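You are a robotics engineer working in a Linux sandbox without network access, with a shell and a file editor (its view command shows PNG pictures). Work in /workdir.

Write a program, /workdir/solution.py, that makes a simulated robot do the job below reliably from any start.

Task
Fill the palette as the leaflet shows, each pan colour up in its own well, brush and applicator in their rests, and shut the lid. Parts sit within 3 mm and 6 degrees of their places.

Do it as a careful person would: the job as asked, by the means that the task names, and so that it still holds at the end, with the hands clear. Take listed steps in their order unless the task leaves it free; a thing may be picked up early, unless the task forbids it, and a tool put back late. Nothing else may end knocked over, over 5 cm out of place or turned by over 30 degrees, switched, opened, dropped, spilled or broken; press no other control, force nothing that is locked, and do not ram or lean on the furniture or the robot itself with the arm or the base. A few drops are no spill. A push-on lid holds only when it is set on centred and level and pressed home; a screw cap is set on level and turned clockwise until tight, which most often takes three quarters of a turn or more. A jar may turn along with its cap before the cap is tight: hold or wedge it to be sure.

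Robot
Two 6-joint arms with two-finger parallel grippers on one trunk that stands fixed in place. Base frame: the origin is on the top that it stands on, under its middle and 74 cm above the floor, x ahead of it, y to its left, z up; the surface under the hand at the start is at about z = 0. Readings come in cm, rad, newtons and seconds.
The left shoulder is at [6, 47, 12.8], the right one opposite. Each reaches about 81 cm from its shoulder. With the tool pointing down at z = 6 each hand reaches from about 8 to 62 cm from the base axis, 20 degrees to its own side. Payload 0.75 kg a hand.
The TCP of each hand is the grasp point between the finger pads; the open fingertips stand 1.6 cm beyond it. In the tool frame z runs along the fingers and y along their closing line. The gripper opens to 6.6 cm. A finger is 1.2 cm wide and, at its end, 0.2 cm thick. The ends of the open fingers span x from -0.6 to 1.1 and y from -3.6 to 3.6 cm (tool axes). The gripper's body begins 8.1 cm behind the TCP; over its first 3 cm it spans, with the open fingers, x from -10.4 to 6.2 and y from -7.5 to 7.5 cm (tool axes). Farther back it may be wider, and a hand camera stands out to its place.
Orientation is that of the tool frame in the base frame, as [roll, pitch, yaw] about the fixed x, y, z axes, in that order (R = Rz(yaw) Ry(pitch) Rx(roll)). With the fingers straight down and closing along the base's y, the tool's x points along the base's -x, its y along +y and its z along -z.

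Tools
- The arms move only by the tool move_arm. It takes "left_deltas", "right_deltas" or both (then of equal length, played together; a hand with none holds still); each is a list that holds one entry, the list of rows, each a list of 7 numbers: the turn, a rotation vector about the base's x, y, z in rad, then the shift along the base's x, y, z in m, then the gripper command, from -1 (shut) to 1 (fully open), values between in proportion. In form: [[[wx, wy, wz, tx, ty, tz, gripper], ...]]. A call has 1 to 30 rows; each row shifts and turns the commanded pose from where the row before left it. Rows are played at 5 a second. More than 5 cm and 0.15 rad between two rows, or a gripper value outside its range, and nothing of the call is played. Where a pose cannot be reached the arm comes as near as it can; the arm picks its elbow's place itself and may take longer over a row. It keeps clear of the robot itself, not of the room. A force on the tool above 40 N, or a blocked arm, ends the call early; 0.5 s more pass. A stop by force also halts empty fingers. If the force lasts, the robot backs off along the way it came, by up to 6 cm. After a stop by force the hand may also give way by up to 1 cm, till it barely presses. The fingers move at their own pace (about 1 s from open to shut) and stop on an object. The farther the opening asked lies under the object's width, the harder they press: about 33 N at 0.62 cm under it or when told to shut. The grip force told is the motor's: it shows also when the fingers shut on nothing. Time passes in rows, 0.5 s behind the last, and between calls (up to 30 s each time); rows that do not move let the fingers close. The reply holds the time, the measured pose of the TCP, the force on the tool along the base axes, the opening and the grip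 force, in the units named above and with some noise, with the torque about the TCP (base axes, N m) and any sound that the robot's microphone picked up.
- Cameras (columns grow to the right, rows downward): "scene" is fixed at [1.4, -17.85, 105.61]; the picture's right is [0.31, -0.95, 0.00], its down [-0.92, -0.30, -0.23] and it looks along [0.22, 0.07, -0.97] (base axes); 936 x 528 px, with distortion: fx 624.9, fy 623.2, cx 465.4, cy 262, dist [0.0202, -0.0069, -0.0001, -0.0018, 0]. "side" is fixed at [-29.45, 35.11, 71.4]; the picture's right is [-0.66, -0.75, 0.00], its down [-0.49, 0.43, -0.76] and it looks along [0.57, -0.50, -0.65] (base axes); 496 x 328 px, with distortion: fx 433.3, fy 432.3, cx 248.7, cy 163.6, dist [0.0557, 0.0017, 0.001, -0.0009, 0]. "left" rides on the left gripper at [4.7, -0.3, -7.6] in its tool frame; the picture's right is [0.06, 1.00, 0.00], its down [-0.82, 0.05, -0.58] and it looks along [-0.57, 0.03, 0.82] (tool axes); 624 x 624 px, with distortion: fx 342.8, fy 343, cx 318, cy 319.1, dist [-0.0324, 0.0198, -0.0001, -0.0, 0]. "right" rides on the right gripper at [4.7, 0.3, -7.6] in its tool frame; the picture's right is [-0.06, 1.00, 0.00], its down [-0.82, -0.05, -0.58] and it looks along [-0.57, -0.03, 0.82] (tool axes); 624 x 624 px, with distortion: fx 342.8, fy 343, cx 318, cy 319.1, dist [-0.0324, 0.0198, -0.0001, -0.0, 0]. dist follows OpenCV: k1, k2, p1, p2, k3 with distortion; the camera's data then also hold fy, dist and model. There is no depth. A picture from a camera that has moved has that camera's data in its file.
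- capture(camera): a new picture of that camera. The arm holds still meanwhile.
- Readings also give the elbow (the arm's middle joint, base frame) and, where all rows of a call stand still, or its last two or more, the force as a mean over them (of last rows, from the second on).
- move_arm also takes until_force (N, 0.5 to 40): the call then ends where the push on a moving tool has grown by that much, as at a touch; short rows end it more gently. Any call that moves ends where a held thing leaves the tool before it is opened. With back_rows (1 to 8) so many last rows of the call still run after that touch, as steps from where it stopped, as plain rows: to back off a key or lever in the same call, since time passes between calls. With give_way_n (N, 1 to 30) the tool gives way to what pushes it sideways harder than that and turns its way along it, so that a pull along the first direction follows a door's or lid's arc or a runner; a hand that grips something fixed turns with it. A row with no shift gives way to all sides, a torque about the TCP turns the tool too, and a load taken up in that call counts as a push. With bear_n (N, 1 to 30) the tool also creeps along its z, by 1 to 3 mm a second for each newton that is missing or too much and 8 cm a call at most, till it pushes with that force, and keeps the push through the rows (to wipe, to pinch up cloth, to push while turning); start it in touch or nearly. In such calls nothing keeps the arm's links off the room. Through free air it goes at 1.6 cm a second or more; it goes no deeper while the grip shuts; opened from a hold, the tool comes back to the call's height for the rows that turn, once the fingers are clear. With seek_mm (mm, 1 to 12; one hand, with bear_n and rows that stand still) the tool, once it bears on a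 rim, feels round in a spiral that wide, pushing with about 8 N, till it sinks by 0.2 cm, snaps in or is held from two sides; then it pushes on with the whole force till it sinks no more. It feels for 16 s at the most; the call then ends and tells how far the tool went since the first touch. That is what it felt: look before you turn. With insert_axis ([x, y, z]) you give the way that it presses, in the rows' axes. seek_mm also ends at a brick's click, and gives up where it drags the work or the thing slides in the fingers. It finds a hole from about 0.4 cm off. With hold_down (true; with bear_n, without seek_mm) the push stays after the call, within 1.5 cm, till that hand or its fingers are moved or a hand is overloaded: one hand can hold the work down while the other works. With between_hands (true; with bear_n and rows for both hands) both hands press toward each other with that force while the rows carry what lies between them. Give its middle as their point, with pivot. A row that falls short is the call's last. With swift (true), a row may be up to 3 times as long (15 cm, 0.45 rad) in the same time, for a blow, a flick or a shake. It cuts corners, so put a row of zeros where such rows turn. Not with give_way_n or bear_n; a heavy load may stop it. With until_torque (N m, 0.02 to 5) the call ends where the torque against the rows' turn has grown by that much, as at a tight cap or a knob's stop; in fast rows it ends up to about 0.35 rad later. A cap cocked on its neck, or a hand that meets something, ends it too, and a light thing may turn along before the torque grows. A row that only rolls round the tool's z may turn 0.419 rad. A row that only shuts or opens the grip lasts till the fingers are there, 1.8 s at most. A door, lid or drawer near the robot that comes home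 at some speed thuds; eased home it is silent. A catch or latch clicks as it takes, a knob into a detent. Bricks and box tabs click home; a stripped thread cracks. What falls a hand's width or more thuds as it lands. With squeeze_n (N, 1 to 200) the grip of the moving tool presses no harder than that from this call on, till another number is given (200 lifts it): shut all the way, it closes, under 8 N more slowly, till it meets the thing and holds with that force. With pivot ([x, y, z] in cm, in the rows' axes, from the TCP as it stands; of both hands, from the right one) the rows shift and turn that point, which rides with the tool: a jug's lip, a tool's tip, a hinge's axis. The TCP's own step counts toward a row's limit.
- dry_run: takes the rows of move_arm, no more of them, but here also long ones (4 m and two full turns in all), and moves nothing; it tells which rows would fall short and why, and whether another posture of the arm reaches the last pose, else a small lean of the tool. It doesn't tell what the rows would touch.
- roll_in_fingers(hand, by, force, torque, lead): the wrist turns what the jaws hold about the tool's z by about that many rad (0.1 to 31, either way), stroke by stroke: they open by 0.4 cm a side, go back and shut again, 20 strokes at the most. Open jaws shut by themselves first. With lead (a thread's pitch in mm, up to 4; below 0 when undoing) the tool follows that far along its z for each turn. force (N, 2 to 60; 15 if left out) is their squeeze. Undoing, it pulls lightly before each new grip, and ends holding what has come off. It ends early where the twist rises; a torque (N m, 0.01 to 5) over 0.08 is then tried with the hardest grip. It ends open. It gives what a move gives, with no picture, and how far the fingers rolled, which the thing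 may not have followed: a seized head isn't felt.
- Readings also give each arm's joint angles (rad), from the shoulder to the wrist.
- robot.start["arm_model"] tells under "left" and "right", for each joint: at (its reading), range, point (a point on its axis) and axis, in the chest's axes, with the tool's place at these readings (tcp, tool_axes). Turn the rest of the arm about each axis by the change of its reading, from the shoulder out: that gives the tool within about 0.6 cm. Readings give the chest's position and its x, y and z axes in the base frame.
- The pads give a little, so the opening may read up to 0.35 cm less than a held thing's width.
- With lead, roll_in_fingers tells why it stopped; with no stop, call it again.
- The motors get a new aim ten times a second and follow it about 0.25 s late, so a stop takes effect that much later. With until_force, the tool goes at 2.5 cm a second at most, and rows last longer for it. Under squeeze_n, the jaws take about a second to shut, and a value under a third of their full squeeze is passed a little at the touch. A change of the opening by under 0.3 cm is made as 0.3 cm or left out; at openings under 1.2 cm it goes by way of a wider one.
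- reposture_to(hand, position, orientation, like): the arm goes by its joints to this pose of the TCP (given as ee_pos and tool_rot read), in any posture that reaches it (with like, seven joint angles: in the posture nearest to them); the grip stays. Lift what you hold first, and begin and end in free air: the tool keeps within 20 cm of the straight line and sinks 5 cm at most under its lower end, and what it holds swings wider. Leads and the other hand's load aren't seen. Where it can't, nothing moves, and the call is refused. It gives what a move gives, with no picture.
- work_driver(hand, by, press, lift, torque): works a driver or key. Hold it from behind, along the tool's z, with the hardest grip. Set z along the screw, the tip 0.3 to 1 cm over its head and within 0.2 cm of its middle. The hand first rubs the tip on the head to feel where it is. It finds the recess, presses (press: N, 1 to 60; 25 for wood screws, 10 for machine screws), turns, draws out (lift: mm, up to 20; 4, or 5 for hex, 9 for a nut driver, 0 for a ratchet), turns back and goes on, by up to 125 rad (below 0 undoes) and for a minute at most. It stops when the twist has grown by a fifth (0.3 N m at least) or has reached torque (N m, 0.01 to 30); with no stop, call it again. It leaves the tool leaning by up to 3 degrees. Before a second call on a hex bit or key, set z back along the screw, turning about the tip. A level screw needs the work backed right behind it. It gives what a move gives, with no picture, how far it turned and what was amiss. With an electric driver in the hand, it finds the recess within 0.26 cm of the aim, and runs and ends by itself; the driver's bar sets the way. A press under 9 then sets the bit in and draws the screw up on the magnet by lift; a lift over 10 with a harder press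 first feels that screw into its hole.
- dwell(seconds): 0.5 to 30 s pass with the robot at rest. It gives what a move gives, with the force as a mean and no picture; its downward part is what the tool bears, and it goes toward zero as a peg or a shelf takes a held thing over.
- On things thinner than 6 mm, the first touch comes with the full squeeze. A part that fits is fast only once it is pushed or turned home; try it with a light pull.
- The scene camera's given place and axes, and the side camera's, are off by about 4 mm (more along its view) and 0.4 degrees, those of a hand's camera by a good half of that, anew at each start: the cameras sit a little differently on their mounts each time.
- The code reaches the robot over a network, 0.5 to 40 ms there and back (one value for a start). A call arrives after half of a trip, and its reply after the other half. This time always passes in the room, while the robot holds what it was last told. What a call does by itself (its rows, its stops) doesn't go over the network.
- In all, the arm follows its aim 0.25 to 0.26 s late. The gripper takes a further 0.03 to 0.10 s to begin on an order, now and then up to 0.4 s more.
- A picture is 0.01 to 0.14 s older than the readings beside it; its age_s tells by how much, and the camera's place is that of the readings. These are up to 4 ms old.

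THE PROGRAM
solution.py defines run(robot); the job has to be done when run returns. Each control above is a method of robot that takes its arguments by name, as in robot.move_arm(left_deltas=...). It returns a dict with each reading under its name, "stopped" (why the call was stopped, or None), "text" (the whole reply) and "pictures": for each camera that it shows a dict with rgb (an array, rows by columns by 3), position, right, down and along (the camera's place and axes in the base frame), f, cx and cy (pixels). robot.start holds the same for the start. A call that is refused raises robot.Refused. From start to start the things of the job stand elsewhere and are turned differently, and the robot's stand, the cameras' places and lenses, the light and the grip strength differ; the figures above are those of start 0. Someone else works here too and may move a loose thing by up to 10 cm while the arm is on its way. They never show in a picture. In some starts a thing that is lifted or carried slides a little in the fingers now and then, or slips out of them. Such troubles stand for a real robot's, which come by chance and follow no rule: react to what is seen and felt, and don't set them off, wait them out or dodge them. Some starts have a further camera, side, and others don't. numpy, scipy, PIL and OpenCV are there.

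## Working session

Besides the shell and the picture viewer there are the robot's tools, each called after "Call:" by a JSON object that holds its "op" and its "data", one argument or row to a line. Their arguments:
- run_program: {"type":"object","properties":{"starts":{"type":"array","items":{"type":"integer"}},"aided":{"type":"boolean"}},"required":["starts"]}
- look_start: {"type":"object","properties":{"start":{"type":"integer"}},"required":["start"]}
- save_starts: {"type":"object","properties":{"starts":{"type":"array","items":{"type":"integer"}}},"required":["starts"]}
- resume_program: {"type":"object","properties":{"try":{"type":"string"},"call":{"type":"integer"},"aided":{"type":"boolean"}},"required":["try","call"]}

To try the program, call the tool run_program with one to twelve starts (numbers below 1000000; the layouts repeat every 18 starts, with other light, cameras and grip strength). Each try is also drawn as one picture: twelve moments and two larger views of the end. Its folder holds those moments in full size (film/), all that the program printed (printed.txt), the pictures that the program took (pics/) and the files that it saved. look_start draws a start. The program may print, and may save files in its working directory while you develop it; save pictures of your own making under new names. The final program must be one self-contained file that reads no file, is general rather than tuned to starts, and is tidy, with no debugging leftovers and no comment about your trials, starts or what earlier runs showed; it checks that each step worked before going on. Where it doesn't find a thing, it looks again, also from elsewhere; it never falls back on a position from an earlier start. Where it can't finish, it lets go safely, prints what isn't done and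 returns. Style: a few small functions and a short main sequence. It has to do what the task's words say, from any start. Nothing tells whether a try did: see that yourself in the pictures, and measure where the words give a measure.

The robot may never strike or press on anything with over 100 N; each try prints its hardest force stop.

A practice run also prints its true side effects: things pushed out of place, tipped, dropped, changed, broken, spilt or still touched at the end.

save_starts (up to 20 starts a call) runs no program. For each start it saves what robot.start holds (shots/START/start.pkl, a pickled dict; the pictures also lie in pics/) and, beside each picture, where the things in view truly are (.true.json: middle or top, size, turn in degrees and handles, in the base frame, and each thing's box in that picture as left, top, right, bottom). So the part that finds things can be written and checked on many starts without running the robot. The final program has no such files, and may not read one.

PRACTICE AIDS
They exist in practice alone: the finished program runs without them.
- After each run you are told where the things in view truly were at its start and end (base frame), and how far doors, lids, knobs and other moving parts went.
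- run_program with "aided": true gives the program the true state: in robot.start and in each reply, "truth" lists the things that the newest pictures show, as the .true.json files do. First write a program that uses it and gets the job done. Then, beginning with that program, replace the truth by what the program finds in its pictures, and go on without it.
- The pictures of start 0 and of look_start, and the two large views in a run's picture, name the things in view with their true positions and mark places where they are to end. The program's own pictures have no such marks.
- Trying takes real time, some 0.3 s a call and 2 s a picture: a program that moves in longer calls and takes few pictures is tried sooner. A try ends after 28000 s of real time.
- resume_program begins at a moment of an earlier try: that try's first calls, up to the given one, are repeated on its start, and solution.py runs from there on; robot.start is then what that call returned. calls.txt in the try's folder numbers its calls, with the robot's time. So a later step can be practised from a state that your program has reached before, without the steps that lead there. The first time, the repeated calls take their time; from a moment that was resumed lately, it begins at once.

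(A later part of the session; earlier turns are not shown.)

View /tmp/m0.png

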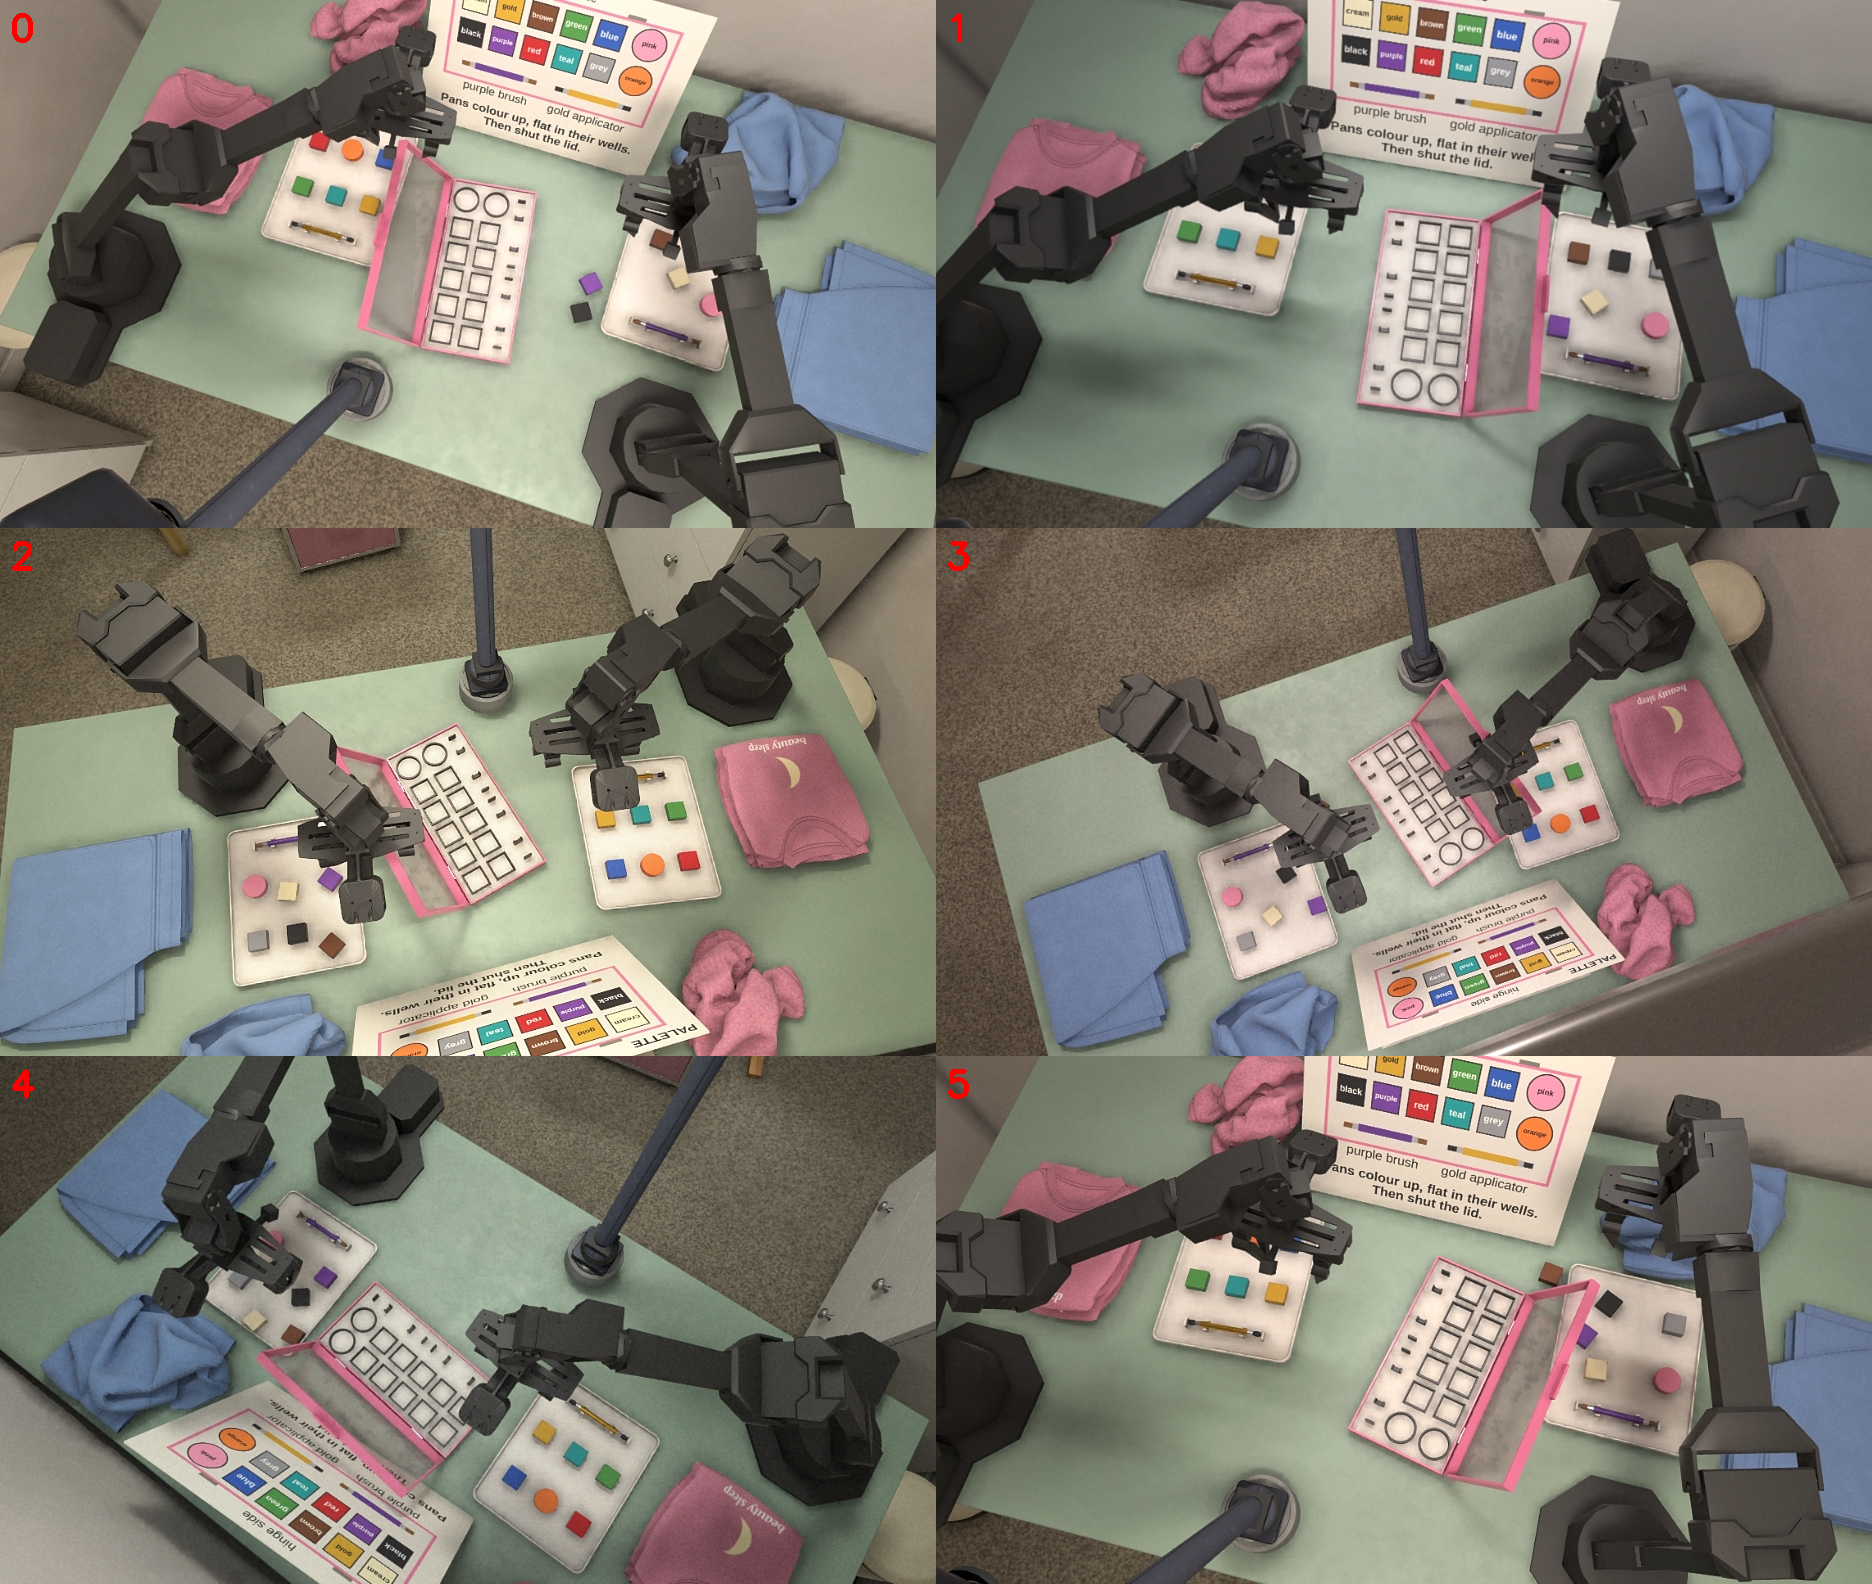

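View /tmp/m1.png

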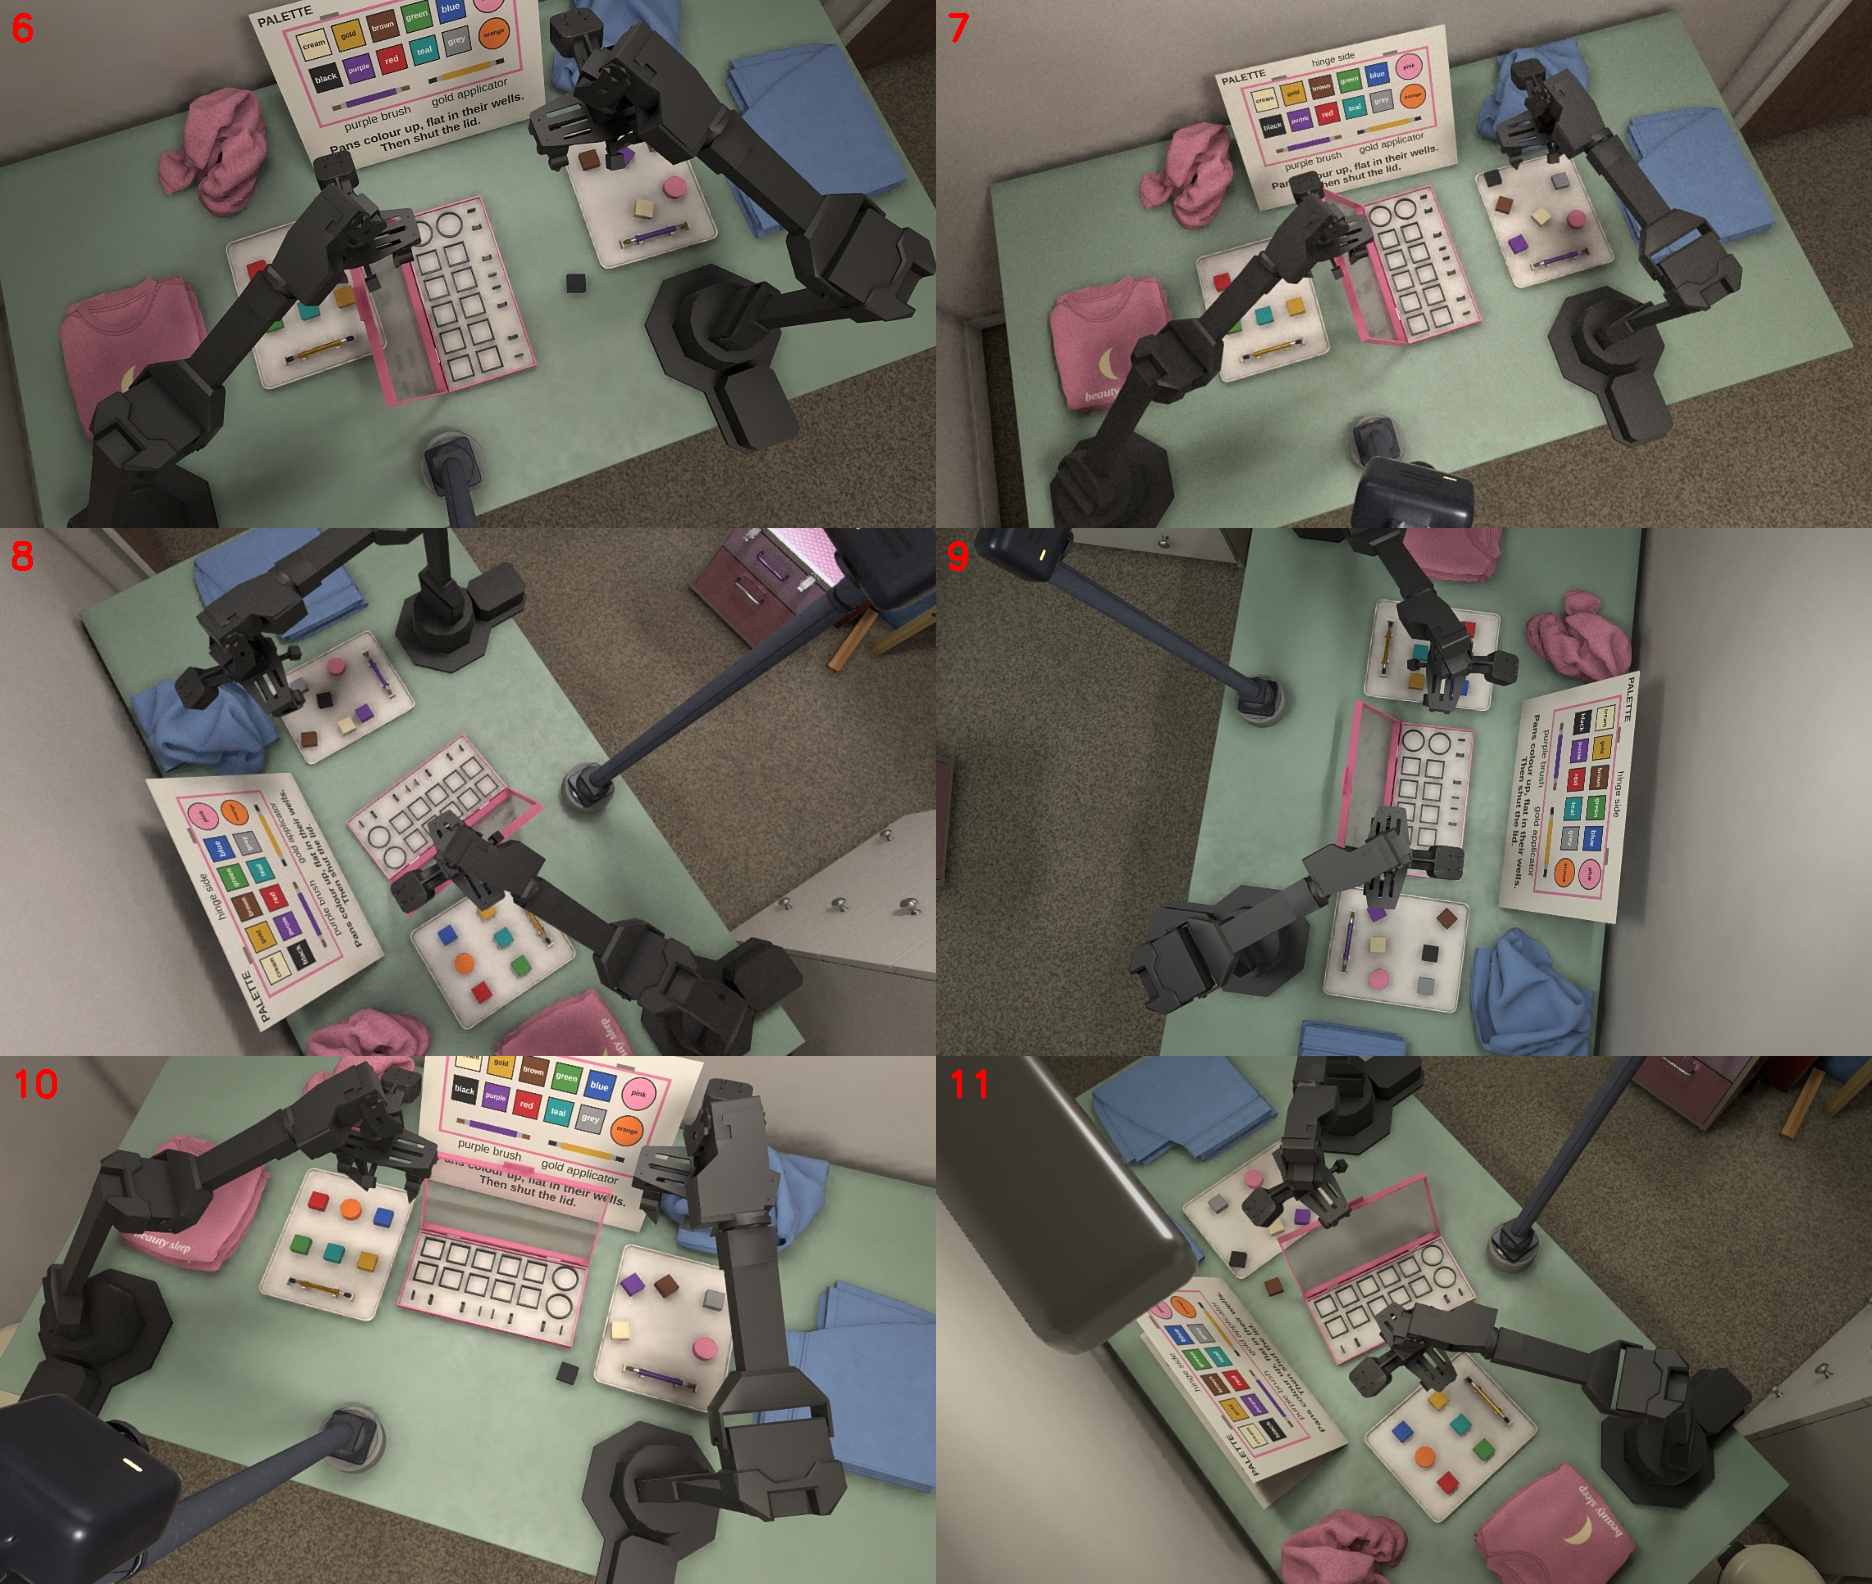

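View /tmp/m2.png

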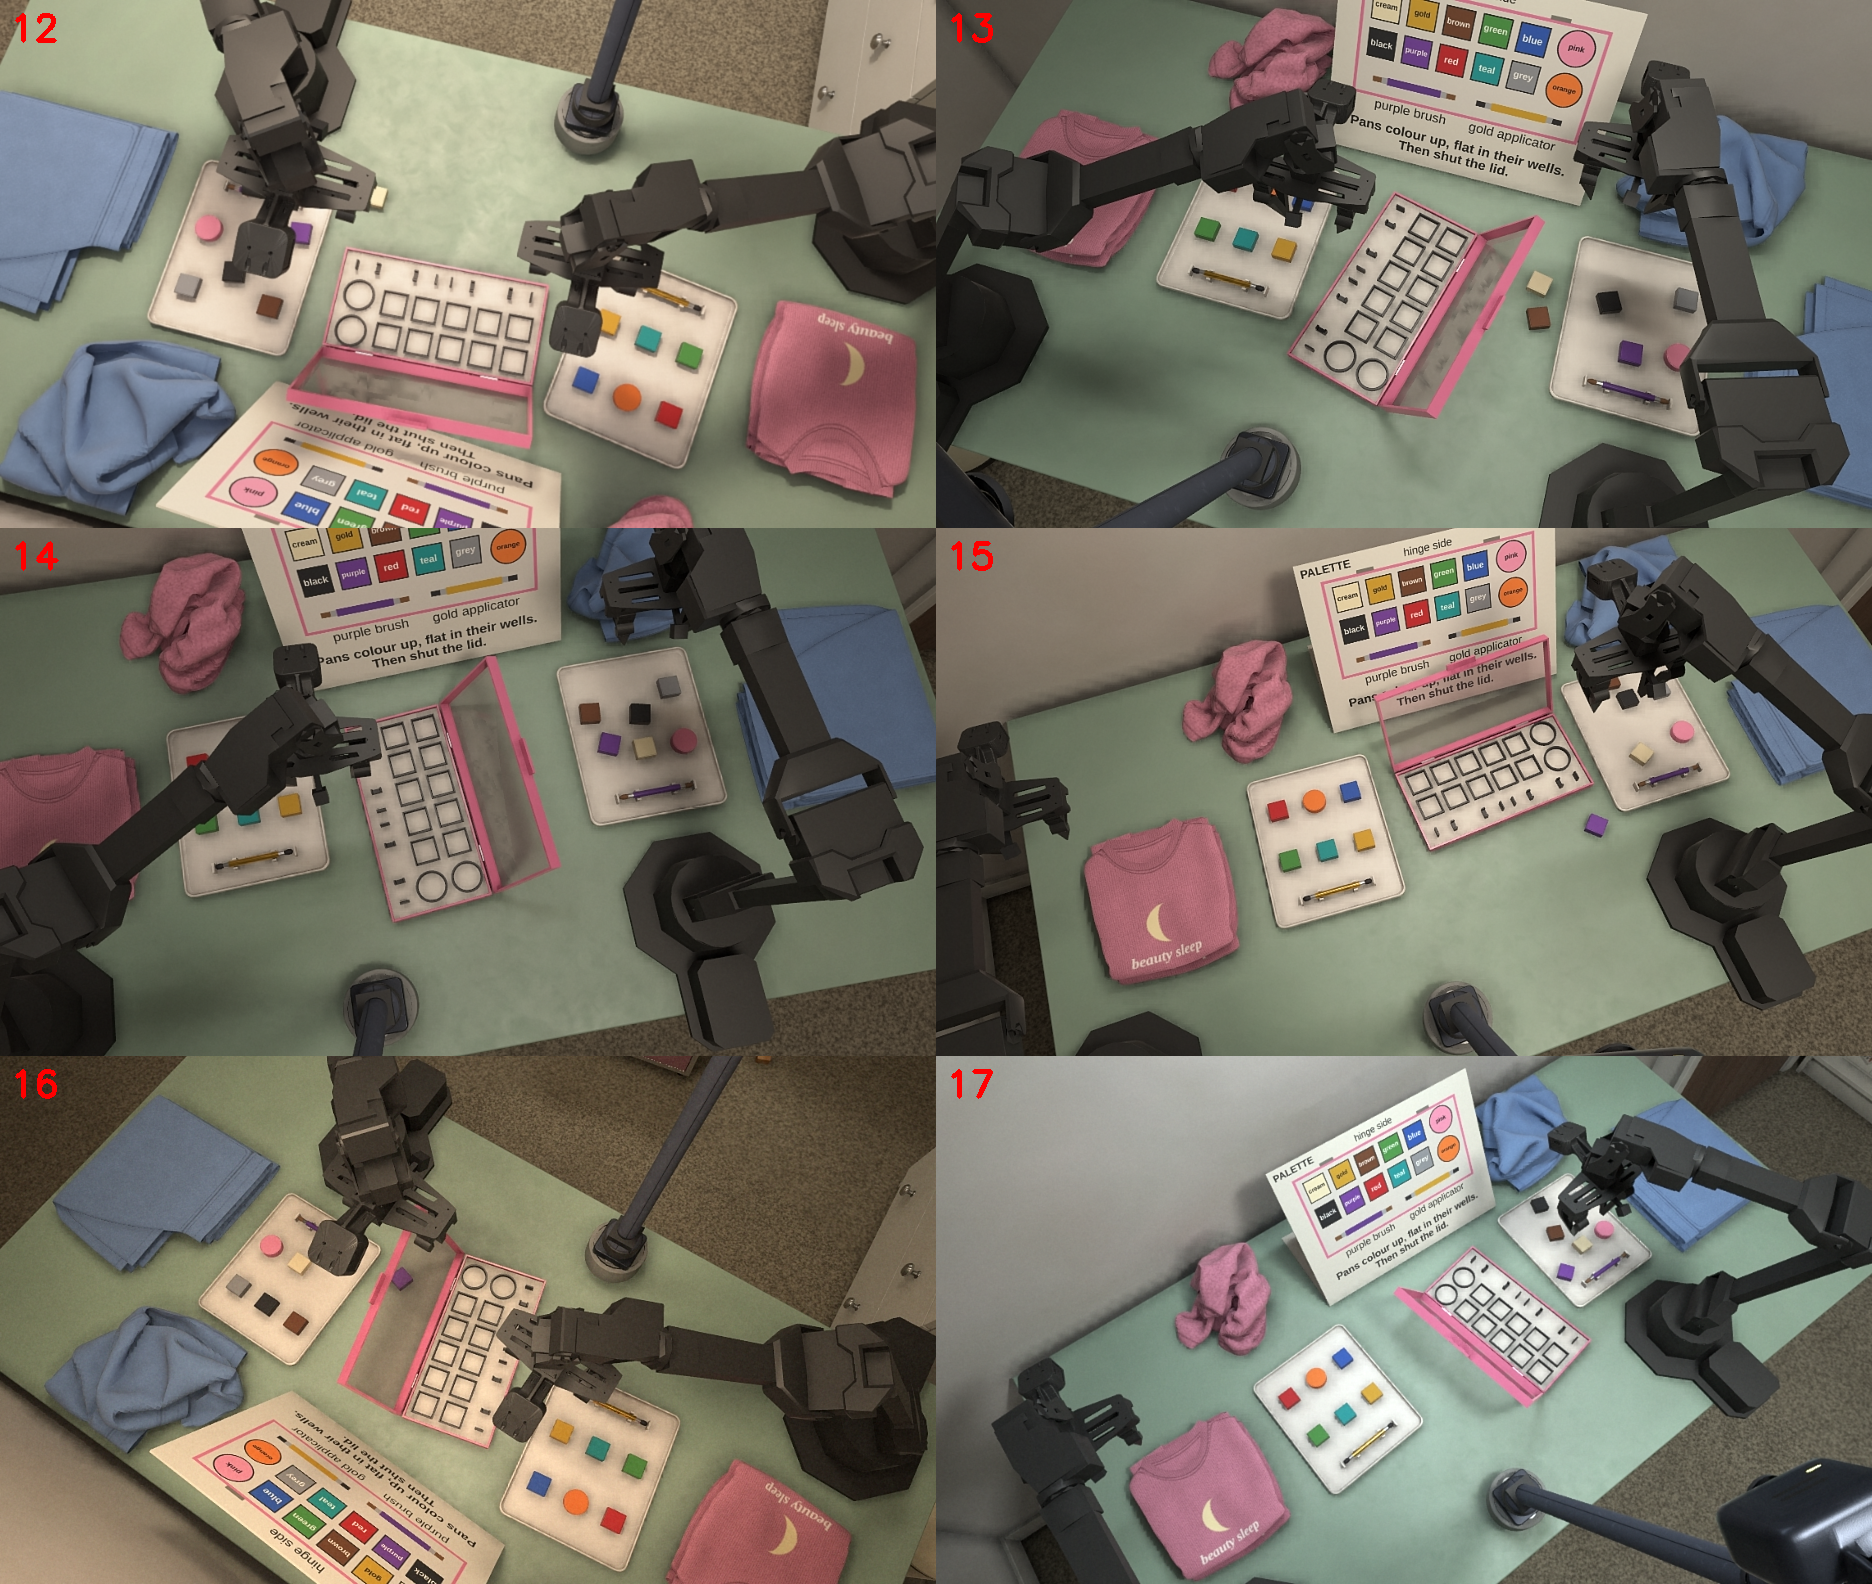

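```bash
cd /workdir; python3 -c "
import pickle,json,numpy as np,cv2,glob
for s in range(18):
    T={}
    for f in glob.glob(f'shots/{s}/pics/*.true.json'):
        for t in json.load(open(f))['things']:
            T[(t['name'],tuple(t['centre']))]=t
    print('---',s,len(T))
    for k,t in T.items():
        if 'palette' in k[0]: print('  ',{a:b for a,b in t.items() if a not in('box','moves','tilt','foot_top_z','shut_open')})
    print('  ',' '.join('%s(%.1f,%.1f,%.1f;%d)'%(k[0][:2],*t['centre'],t['yaw']) for k,t in sorted(T.items(),key=lambda x:x[0][1][1]) if 'palette' not in k[0]))
"
```

```text
--- 0 16
   {'name': 'cream colour palette', 'centre': [25.5, -12.2, 1.2], 'size': [30.4, 14.8, 2.3], 'yaw': 8.0}
   {'name': 'palette lid', 'centre': [23.8, 0.0, 7.7], 'handles': [[23.3, 3.7, 14.7]], 'axis': [-0.99, -0.14, 0.0], 'pivot': [24.4, -4.7, 1.6], 'now': 118.7}
   sq(40.4,-51.3,1.1;-91) ro(31.4,-51.1,1.1;-91) sq(34.3,-44.7,1.1;129) li(24.6,-44.7,1.4;-91) sq(39.9,-40.2,1.1;-5) sq(28.8,-30.8,0.7;-47) sq(23.5,-30.6,0.7;30) sq(30.2,9.7,1.1;-88) sq(39.2,10.0,1.1;-88) sp(23.0,15.7,1.4;-88) sq(30.0,15.9,1.1;-88) ro(39.0,16.2,1.1;-88) sq(29.8,22.1,1.1;-88) sq(38.8,22.4,1.1;-88)
--- 1 16
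   {'name': 'cream colour palette', 'centre': [26.4, -16.6, 1.2], 'size': [30.4, 14.8, 2.3], 'yaw': -175.0}
   {'name': 'palette lid', 'centre': [27.4, -28.8, 7.7], 'handles': [[27.7, -32.6, 14.7]], 'axis': [1.0, 0.08, 0.0], 'pivot': [27.0, -24.1, 1.6], 'now': 118.7}
   sq(40.0,-50.7,1.1;-90) ro(31.0,-50.7,1.1;-90) sq(40.0,-44.5,1.1;-90) li(24.1,-44.5,1.4;-90) sq(32.7,-41.6,1.1;-45) sq(40.0,-38.3,1.1;-90) sq(27.8,-36.9,1.1;-89) sq(30.9,8.4,1.1;-90) sq(39.9,8.5,1.1;-90) sq(30.8,14.6,1.1;-90) sp(23.9,14.6,1.4;-90) ro(39.8,14.7,1.1;-90) sq(30.7,20.8,1.1;-90) sq(39.7,20.9,1.1;-90)
--- 2 16
   {'name': 'cream colour palette', 'centre': [23.2, -8.6, 1.2], 'size': [30.4, 14.8, 2.3], 'yaw': -161.0}
   {'name': 'palette lid', 'centre': [27.3, -20.2, 7.7], 'handles': [[28.5, -23.7, 14.7]], 'axis': [0.94, 0.33, 0.0], 'pivot': [25.7, -15.7, 1.6], 'now': 118.7}
   sq(39.2,-45.0,1.1;-90) ro(30.2,-45.0,1.1;-90) sq(32.1,-39.7,1.1;-13) sq(39.2,-38.8,1.1;-90) li(23.3,-38.8,1.4;-90) sq(42.1,-33.5,1.1;131) sq(31.3,-32.7,1.1;46) sq(38.6,14.5,1.1;-94) sq(29.6,15.1,1.1;-94) ro(39.1,20.6,1.1;-94) sq(30.1,21.3,1.1;-94) sp(23.2,21.9,1.4;-94) sq(39.5,26.8,1.1;-94) sq(30.5,27.5,1.1;-94)
--- 3 16
   {'name': 'cream colour palette', 'centre': [26.2, -10.1, 1.2], 'size': [30.4, 14.8, 2.3], 'yaw': 14.0}
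   {'name': 'palette lid', 'centre': [23.4, 1.8, 7.7], 'handles': [[22.5, 5.4, 14.7]], 'axis': [-0.97, -0.23, 0.0], 'pivot': [24.5, -2.8, 1.6], 'now': 118.7}
   sq(40.0,-50.7,1.1;-90) ro(31.0,-50.7,1.1;-90) sq(37.2,-44.5,1.1;-70) li(24.1,-44.5,1.4;-90) sq(30.3,-39.5,1.1;105) sq(38.3,-35.9,1.1;-91) sq(20.1,-29.2,0.7;126) sq(39.4,8.2,1.1;-92) sq(30.4,8.6,1.1;-92) ro(39.6,14.4,1.1;-92) sq(30.6,14.8,1.1;-92) sp(23.7,15.0,1.4;-92) sq(39.8,20.6,1.1;-92) sq(30.8,21.0,1.1;-92)
--- 4 16
   {'name': 'cream colour palette', 'centre': [35.1, -15.4, 1.2], 'size': [30.4, 14.8, 2.3], 'yaw': -97.0}
   ro(30.7,-50.0,1.1;-90) sq(39.7,-49.9,1.1;-90) li(23.7,-43.8,1.4;-90) sq(44.2,-42.4,1.1;82) sq(36.2,-38.8,1.1;38) sq(30.7,-37.6,1.1;-90) sq(42.4,-35.2,1.1;95) sq(31.1,9.8,1.1;-90) sq(40.1,9.8,1.1;-90) sq(31.2,16.0,1.1;-90) ro(40.2,16.0,1.1;-90) sp(24.2,16.0,1.4;-90) le(33.7,16.0,0.9;-90) sq(31.2,22.2,1.1;-90) sq(40.2,22.2,1.1;-90)
--- 5 16
   {'name': 'cream colour palette', 'centre': [27.4, -18.5, 1.2], 'size': [30.4, 14.8, 2.3], 'yaw': 168.0}
   sq(41.3,-51.5,1.1;-91) ro(32.3,-51.3,1.1;-91) li(25.4,-45.1,1.4;-91) sq(42.3,-41.5,1.1;-117) sq(31.4,-41.0,1.1;-177) sq(36.3,-38.5,1.1;-27) sq(45.2,-32.1,0.7;-99) sq(31.6,8.0,1.1;-87) sq(40.6,8.5,1.1;-87) sp(24.3,13.8,1.4;-87) sq(31.3,14.2,1.1;-87) le(33.8,14.4,0.9;-87) ro(40.3,14.7,1.1;-87) sq(30.9,20.4,1.1;-87) sq(39.9,20.9,1.1;-87)
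--- 6 16
   {'name': 'cream colour palette', 'centre': [25.4, -10.9, 1.2], 'size': [30.4, 14.8, 2.3], 'yaw': -2.0}
   {'name': 'palette lid', 'centre': [25.9, 1.4, 7.7], 'handles': [[26.0, 5.1, 14.7]], 'axis': [-1.0, 0.04, 0.0], 'pivot': [25.7, -3.4, 1.6], 'now': 118.7}
   sq(39.6,-51.3,1.1;-93) ro(30.6,-50.8,1.1;-93) sq(39.0,-44.8,1.1;33) sq(28.7,-44.3,1.1;60) li(24.0,-44.3,1.4;-93) sq(40.2,-38.9,1.1;-93) sq(20.5,-28.7,0.7;71) sq(31.0,8.3,1.1;-90) sq(40.0,8.3,1.1;-90) sq(31.0,14.5,1.1;-90) ro(40.0,14.5,1.1;-90) sp(24.0,14.5,1.4;-90) sq(31.0,20.7,1.1;-90) sq(40.0,20.7,1.1;-90)
--- 7 16
   {'name': 'cream colour palette', 'centre': [31.4, -17.8, 1.2], 'size': [30.4, 14.8, 2.3], 'yaw': 1.0}
   {'name': 'palette lid', 'centre': [31.1, -5.6, 7.7], 'handles': [[31.0, -1.8, 14.7]], 'axis': [-1.0, -0.02, 0.0], 'pivot': [31.2, -10.3, 1.6], 'now': 118.7}
   sq(40.0,-50.7,1.1;-90) ro(31.0,-50.7,1.1;-90) li(24.1,-44.5,1.4;-90) sq(33.6,-44.1,1.1;24) sq(38.2,-37.8,1.1;-35) sq(44.6,-37.6,1.1;90) sq(29.3,-37.6,1.1;10) sq(29.4,7.9,1.1;-90) sq(38.4,8.0,1.1;-90) sq(29.4,14.1,1.1;-90) sp(22.5,14.1,1.4;-90) ro(38.4,14.2,1.1;-90) sq(29.4,20.3,1.1;-90) sq(38.4,20.4,1.1;-90)
--- 8 16
   {'name': 'cream colour palette', 'centre': [29.6, -14.3, 1.2], 'size': [30.4, 14.8, 2.3], 'yaw': 7.0}
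   {'name': 'palette lid', 'centre': [28.1, -2.2, 7.7], 'handles': [[27.6, 1.5, 14.7]], 'axis': [-0.99, -0.13, 0.0], 'pivot': [28.7, -6.9, 1.6], 'now': 118.7}
   sq(40.0,-50.7,1.1;-90) ro(31.0,-50.7,1.1;-90) sq(36.8,-45.2,1.1;-18) li(24.1,-44.5,1.4;-90) sq(43.7,-39.2,1.1;-115) sq(31.0,-38.3,1.1;-90) sq(35.5,-37.7,1.1;87) sq(30.4,10.0,1.1;-89) sq(39.4,10.1,1.1;-89) sp(23.3,16.1,1.4;-89) sq(30.3,16.2,1.1;-89) ro(39.3,16.3,1.1;-89) sq(30.2,22.4,1.1;-89) sq(39.2,22.5,1.1;-89)
--- 9 16
   {'name': 'cream colour palette', 'centre': [36.2, -15.4, 1.2], 'size': [30.4, 14.8, 2.3], 'yaw': 91.0}
   sq(40.0,-51.1,1.1;-91) ro(31.0,-51.0,1.1;-91) sq(40.1,-44.9,1.1;-91) li(24.2,-44.8,1.4;-91) sq(29.9,-44.6,1.1;-173) sq(28.8,-38.5,1.1;-56) sq(42.5,-38.0,1.1;-38) sq(30.4,8.6,1.1;-90) sq(39.4,8.6,1.1;-90) sq(30.4,14.8,1.1;-90) ro(39.4,14.8,1.1;-90) sp(23.5,14.8,1.4;-90) le(32.9,14.8,0.9;-90) sq(30.4,21.0,1.1;-90) sq(39.4,21.0,1.1;-90)
--- 10 16
   {'name': 'cream colour palette', 'centre': [31.7, -14.0, 1.2], 'size': [30.4, 14.8, 2.3], 'yaw': -88.0}
   {'name': 'palette lid', 'centre': [43.9, -13.5, 7.7], 'handles': [[47.6, -13.4, 14.7]], 'axis': [-0.04, 1.0, 0.0], 'pivot': [39.2, -13.7, 1.6], 'now': 118.4}
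   sq(40.0,-50.7,1.1;-90) ro(31.0,-50.7,1.1;-90) li(24.1,-44.5,1.4;-90) sq(40.3,-42.5,1.1;-132) sq(38.9,-36.9,1.1;48) sq(30.1,-36.6,1.1;-165) sq(20.6,-29.9,0.7;176) sq(30.1,8.5,1.1;-89) sq(39.1,8.6,1.1;-89) sp(23.0,14.5,1.4;-89) sq(29.9,14.7,1.1;-89) ro(38.9,14.8,1.1;-89) sq(29.8,20.8,1.1;-89) sq(38.8,21.0,1.1;-89)
--- 11 16
   {'name': 'cream colour palette', 'centre': [25.7, -7.0, 1.2], 'size': [30.4, 14.8, 2.3], 'yaw': 168.0}
   {'name': 'palette lid', 'centre': [23.1, -19.0, 7.7], 'handles': [[22.3, -22.6, 14.7]], 'axis': [0.98, -0.21, 0.0], 'pivot': [24.1, -14.3, 1.6], 'now': 118.7}
   sq(40.0,-45.7,1.1;-90) ro(31.0,-45.7,1.1;-90) li(24.1,-39.5,1.4;-90) sq(34.0,-34.1,1.1;-15) sq(44.0,-33.0,1.1;133) sq(28.4,-32.4,1.1;47) sq(41.9,-23.9,0.7;163) sq(31.5,14.3,1.1;-88) sq(40.4,14.7,1.1;-88) sp(24.3,20.2,1.4;-88) sq(31.2,20.5,1.1;-88) ro(40.2,20.9,1.1;-88) sq(31.0,26.7,1.1;-88) sq(40.0,27.1,1.1;-88)
--- 12 16
   {'name': 'cream colour palette', 'centre': [35.1, -14.6, 1.2], 'size': [30.4, 14.8, 2.3], 'yaw': -86.0}
   sq(40.0,-50.7,1.1;-90) ro(31.0,-50.7,1.1;-90) sq(36.4,-44.9,1.1;-79) li(24.1,-44.5,1.4;-90) sq(40.0,-38.3,1.1;-90) sq(28.3,-37.4,1.1;98) sq(19.9,-28.3,0.7;0) sq(38.8,8.2,1.1;-98) sq(29.9,9.5,1.1;-98) ro(39.7,14.4,1.1;-98) le(33.3,15.3,0.9;-98) sq(30.8,15.7,1.1;-98) sp(24.0,16.7,1.4;-98) sq(40.6,20.5,1.1;-98) sq(31.7,21.8,1.1;-98)
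--- 13 16
   {'name': 'cream colour palette', 'centre': [28.8, -8.4, 1.2], 'size': [30.4, 14.8, 2.3], 'yaw': 166.0}
   sq(40.0,-51.0,1.1;-90) ro(31.0,-51.0,1.1;-90) li(24.0,-44.8,1.4;-90) ri(33.4,-44.8,0.9;-90) sq(29.6,-44.4,1.1;92) sq(36.4,-40.2,1.1;113) sq(31.3,-30.8,0.7;-68) sq(36.6,-29.8,0.7;-11) sq(31.0,8.3,1.1;-90) sq(40.0,8.3,1.1;-90) sq(31.0,14.5,1.1;-90) ro(40.0,14.5,1.1;-90) sp(24.1,14.5,1.4;-90) sq(31.0,20.7,1.1;-90) sq(40.0,20.7,1.1;-90)
--- 14 16
   {'name': 'cream colour palette', 'centre': [26.9, -8.9, 1.2], 'size': [30.4, 14.8, 2.3], 'yaw': -174.0}
   ro(30.6,-50.8,1.1;-89) sq(39.6,-50.7,1.1;-89) sq(36.0,-45.2,1.1;167) li(23.5,-44.7,1.4;-89) sq(30.5,-44.6,1.1;-89) sq(32.0,-39.5,1.1;-113) sq(37.4,-37.6,1.1;-6) sq(30.7,9.5,1.1;-88) sq(39.7,9.9,1.1;-88) sp(23.5,15.4,1.4;-88) sq(30.4,15.7,1.1;-88) le(32.9,15.8,0.9;-88) ro(39.4,16.1,1.1;-88) sq(30.2,21.9,1.1;-88) sq(39.2,22.3,1.1;-88)
--- 15 16
   {'name': 'cream colour palette', 'centre': [34.2, -19.9, 1.2], 'size': [30.4, 14.8, 2.3], 'yaw': -86.0}
   sq(41.0,-54.5,1.1;-91) ro(32.0,-54.4,1.1;-91) sq(41.1,-48.3,1.1;-91) li(25.1,-48.1,1.4;-91) sq(45.5,-46.9,1.1;-95) sq(30.4,-45.8,1.1;30) sq(21.1,-32.9,0.7;-134) sq(40.1,3.8,1.1;-93) sq(31.1,4.3,1.1;-93) ro(40.4,10.0,1.1;-93) sq(31.4,10.5,1.1;-93) sp(24.5,10.8,1.4;-93) sq(40.7,16.2,1.1;-93) sq(31.7,16.7,1.1;-93) fo(32.5,37.2,3.1;-90)
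--- 16 16
   {'name': 'cream colour palette', 'centre': [27.3, -11.2, 1.2], 'size': [30.4, 14.8, 2.3], 'yaw': -167.0}
   sq(40.3,-51.5,1.1;-90) ro(31.3,-51.5,1.1;-90) sq(31.4,-45.3,1.1;-90) sq(40.4,-45.3,1.1;-90) li(24.4,-45.2,1.4;-90) sq(40.4,-39.1,1.1;-90) sq(24.0,-28.9,0.7;73) sq(31.8,7.9,1.1;-83) sq(40.7,9.0,1.1;-83) sp(24.1,13.2,1.4;-83) sq(31.0,14.0,1.1;-83) le(33.5,14.3,0.9;-83) ro(39.9,15.1,1.1;-83) sq(30.2,20.2,1.1;-83) sq(39.2,21.3,1.1;-83)
--- 17 16
   {'name': 'cream colour palette', 'centre': [27.8, -21.3, 1.2], 'size': [30.4, 14.8, 2.3], 'yaw': 10.0}
   sq(40.0,-50.7,1.1;-90) ro(31.0,-50.7,1.1;-90) sq(31.0,-44.5,1.1;-90) li(24.1,-44.5,1.4;-90) sq(43.6,-43.9,1.1;-18) sq(36.4,-41.9,1.1;-114) sq(28.2,-37.4,1.1;-144) sq(30.5,9.1,1.1;-87) sq(39.5,9.6,1.1;-87) sp(23.2,14.9,1.4;-87) sq(30.1,15.3,1.1;-87) ro(39.1,15.8,1.1;-87) sq(29.7,21.5,1.1;-87) sq(38.7,22.0,1.1;-87) fo(32.5,42.2,3.1;-90)
```

Call:
{"op": "look_start", "data": {
  "start": 15
}}

```text
time_s: 0.0
left_ee_pos: [39.48, 46.97, 20.25]
left_tool_rot: [3.14, -0.019, -3.138]
left_wrist_force: [0.0, 0.3, 0.0]
left_wrist_torque: [-0.05, 0.0, -0.01]
left_finger_gap: 6.59
left_finger_force: 0.1
left_joint angles: [0.002, -0.065, 0.0, 1.733, -0.002, 1.492, 0.003]
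left_elbow: [10.01, 47.02, 43.1]
right_ee_pos: [28.67, -30.56, 33.18]
right_tool_rot: [-3.129, -0.016, -3.14]
right_wrist_force: [0.2, 0.6, 0.4]
right_wrist_torque: [-0.01, 0.0, -0.02]
right_finger_gap: 6.59
right_finger_force: 0.1
right_joint angles: [0.628, -0.195, 0.0, 1.435, 0.0, 1.922, 0.625]
right_elbow: [5.99, -47.01, 43.39]
chest position: [0.01, 0.01, 12.8]
chest axes: [[1.0, 0.0, 0.0], [0.0, 1.0, 0.0], [0.0, 0.0, 1.0]]
pictures: runs/002_start15/pics/000_scene.png, runs/002_start15/pics/000_right.png, runs/002_start15/pics/000_left.png, runs/002_start15/pics/000_side.png
```

View /workdir/runs/002_start15/pics/000_scene.png

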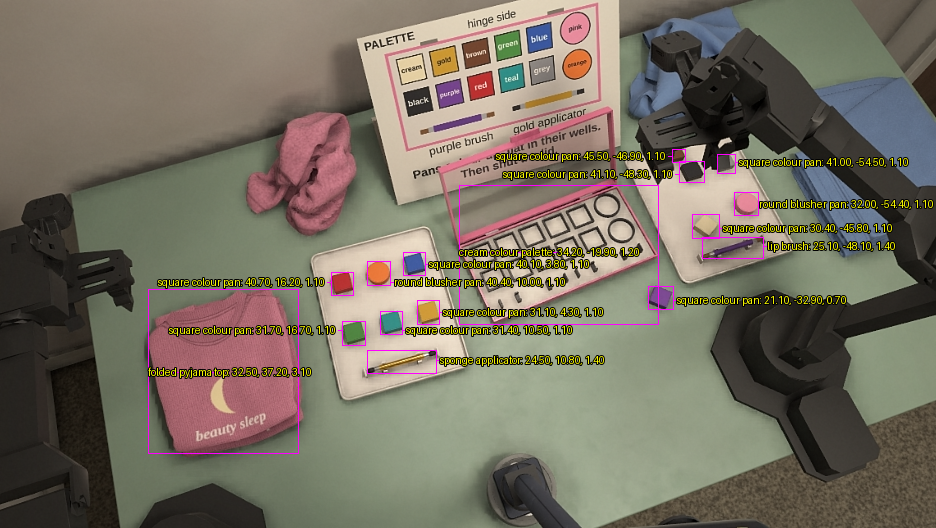

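```bash
cd /workdir; python3 -c "
import pickle,json,numpy as np,cv2,glob
T={}
for s in range(18):
    for f in glob.glob(f'shots/{s}/pics/*.true.json'):
        for t in json.load(open(f))['things']:
            T.setdefault(t['name'],(s,t))
for k,t in T.items(): print(t)
ims=[]
for s,c in [(2,'left'),(12,'left'),(4,'left'),(13,'left'),(2,'right'),(16,'right')]:
    d=pickle.load(open(f'shots/{s}/start.pkl','rb'))
    ims.append(d['pictures'][c]['rgb'][:,:,::-1])
cv2.imwrite('/tmp/m0.png',np.vstack([np.hstack(ims[:3]),np.hstack(ims[3:])]))
"
```

```text
(0, {'name': 'cream colour palette', 'centre': [25.5, -12.2, 1.2], 'size': [30.4, 14.8, 2.3], 'yaw': 8.0, 'tilt': 0, 'foot_top_z': [0.0, 2.3], 'box': [185, 148, 320, 246]})
(0, {'name': 'square colour pan', 'centre': [34.3, -44.7, 1.1], 'size': [3.0, 3.0, 1.4], 'yaw': 129.0, 'tilt': 0, 'foot_top_z': [0.4, 1.8], 'box': [307, 116, 320, 127]})
(0, {'name': 'round blusher pan', 'centre': [31.4, -51.1, 1.1], 'size': [3.8, 3.8, 1.4], 'yaw': -91.0, 'tilt': 0, 'foot_top_z': [0.4, 1.8], 'box': [329, 111, 343, 123]})
(0, {'name': 'lip brush', 'centre': [24.6, -44.7, 1.4], 'size': [11.2, 0.9, 0.9], 'yaw': -91.0, 'tilt': 9, 'foot_top_z': [0.9, 2.0], 'box': [326, 127, 355, 144]})
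(0, {'name': 'sponge applicator', 'centre': [23.0, 15.7, 1.4], 'size': [11.2, 0.9, 0.9], 'yaw': -88.0, 'tilt': 9, 'foot_top_z': [0.9, 2.0], 'box': [120, 245, 171, 280]})
(0, {'name': 'palette lid', 'centre': [23.8, 0.0, 7.7], 'handles': [[23.3, 3.7, 14.7]], 'moves': 'turns', 'axis': [-0.99, -0.14, 0.0], 'pivot': [24.4, -4.7, 1.6], 'now': 118.7, 'shut_open': [0.0, 120.0], 'box': [141, 148, 279, 248]})
(4, {'name': 'left pan tray', 'centre': [33.7, 16.0, 0.9], 'size': [21.0, 26.0, 1.7], 'yaw': -90.0, 'tilt': 0, 'foot_top_z': [0.0, 1.7], 'box': [120, 124, 190, 206]})
(13, {'name': 'right pan tray', 'centre': [33.4, -44.8, 0.9], 'size': [21.0, 26.0, 1.7], 'yaw': -90.0, 'tilt': 0, 'foot_top_z': [0.0, 1.7], 'box': [241, 215, 345, 295]})
(15, {'name': 'folded pyjama top', 'centre': [32.5, 37.2, 3.1], 'size': [21.5, 24.4, 2.1], 'yaw': -90.0, 'tilt': 0, 'foot_top_z': [2.1, 4.1], 'box': [119, 244, 211, 330]})
```

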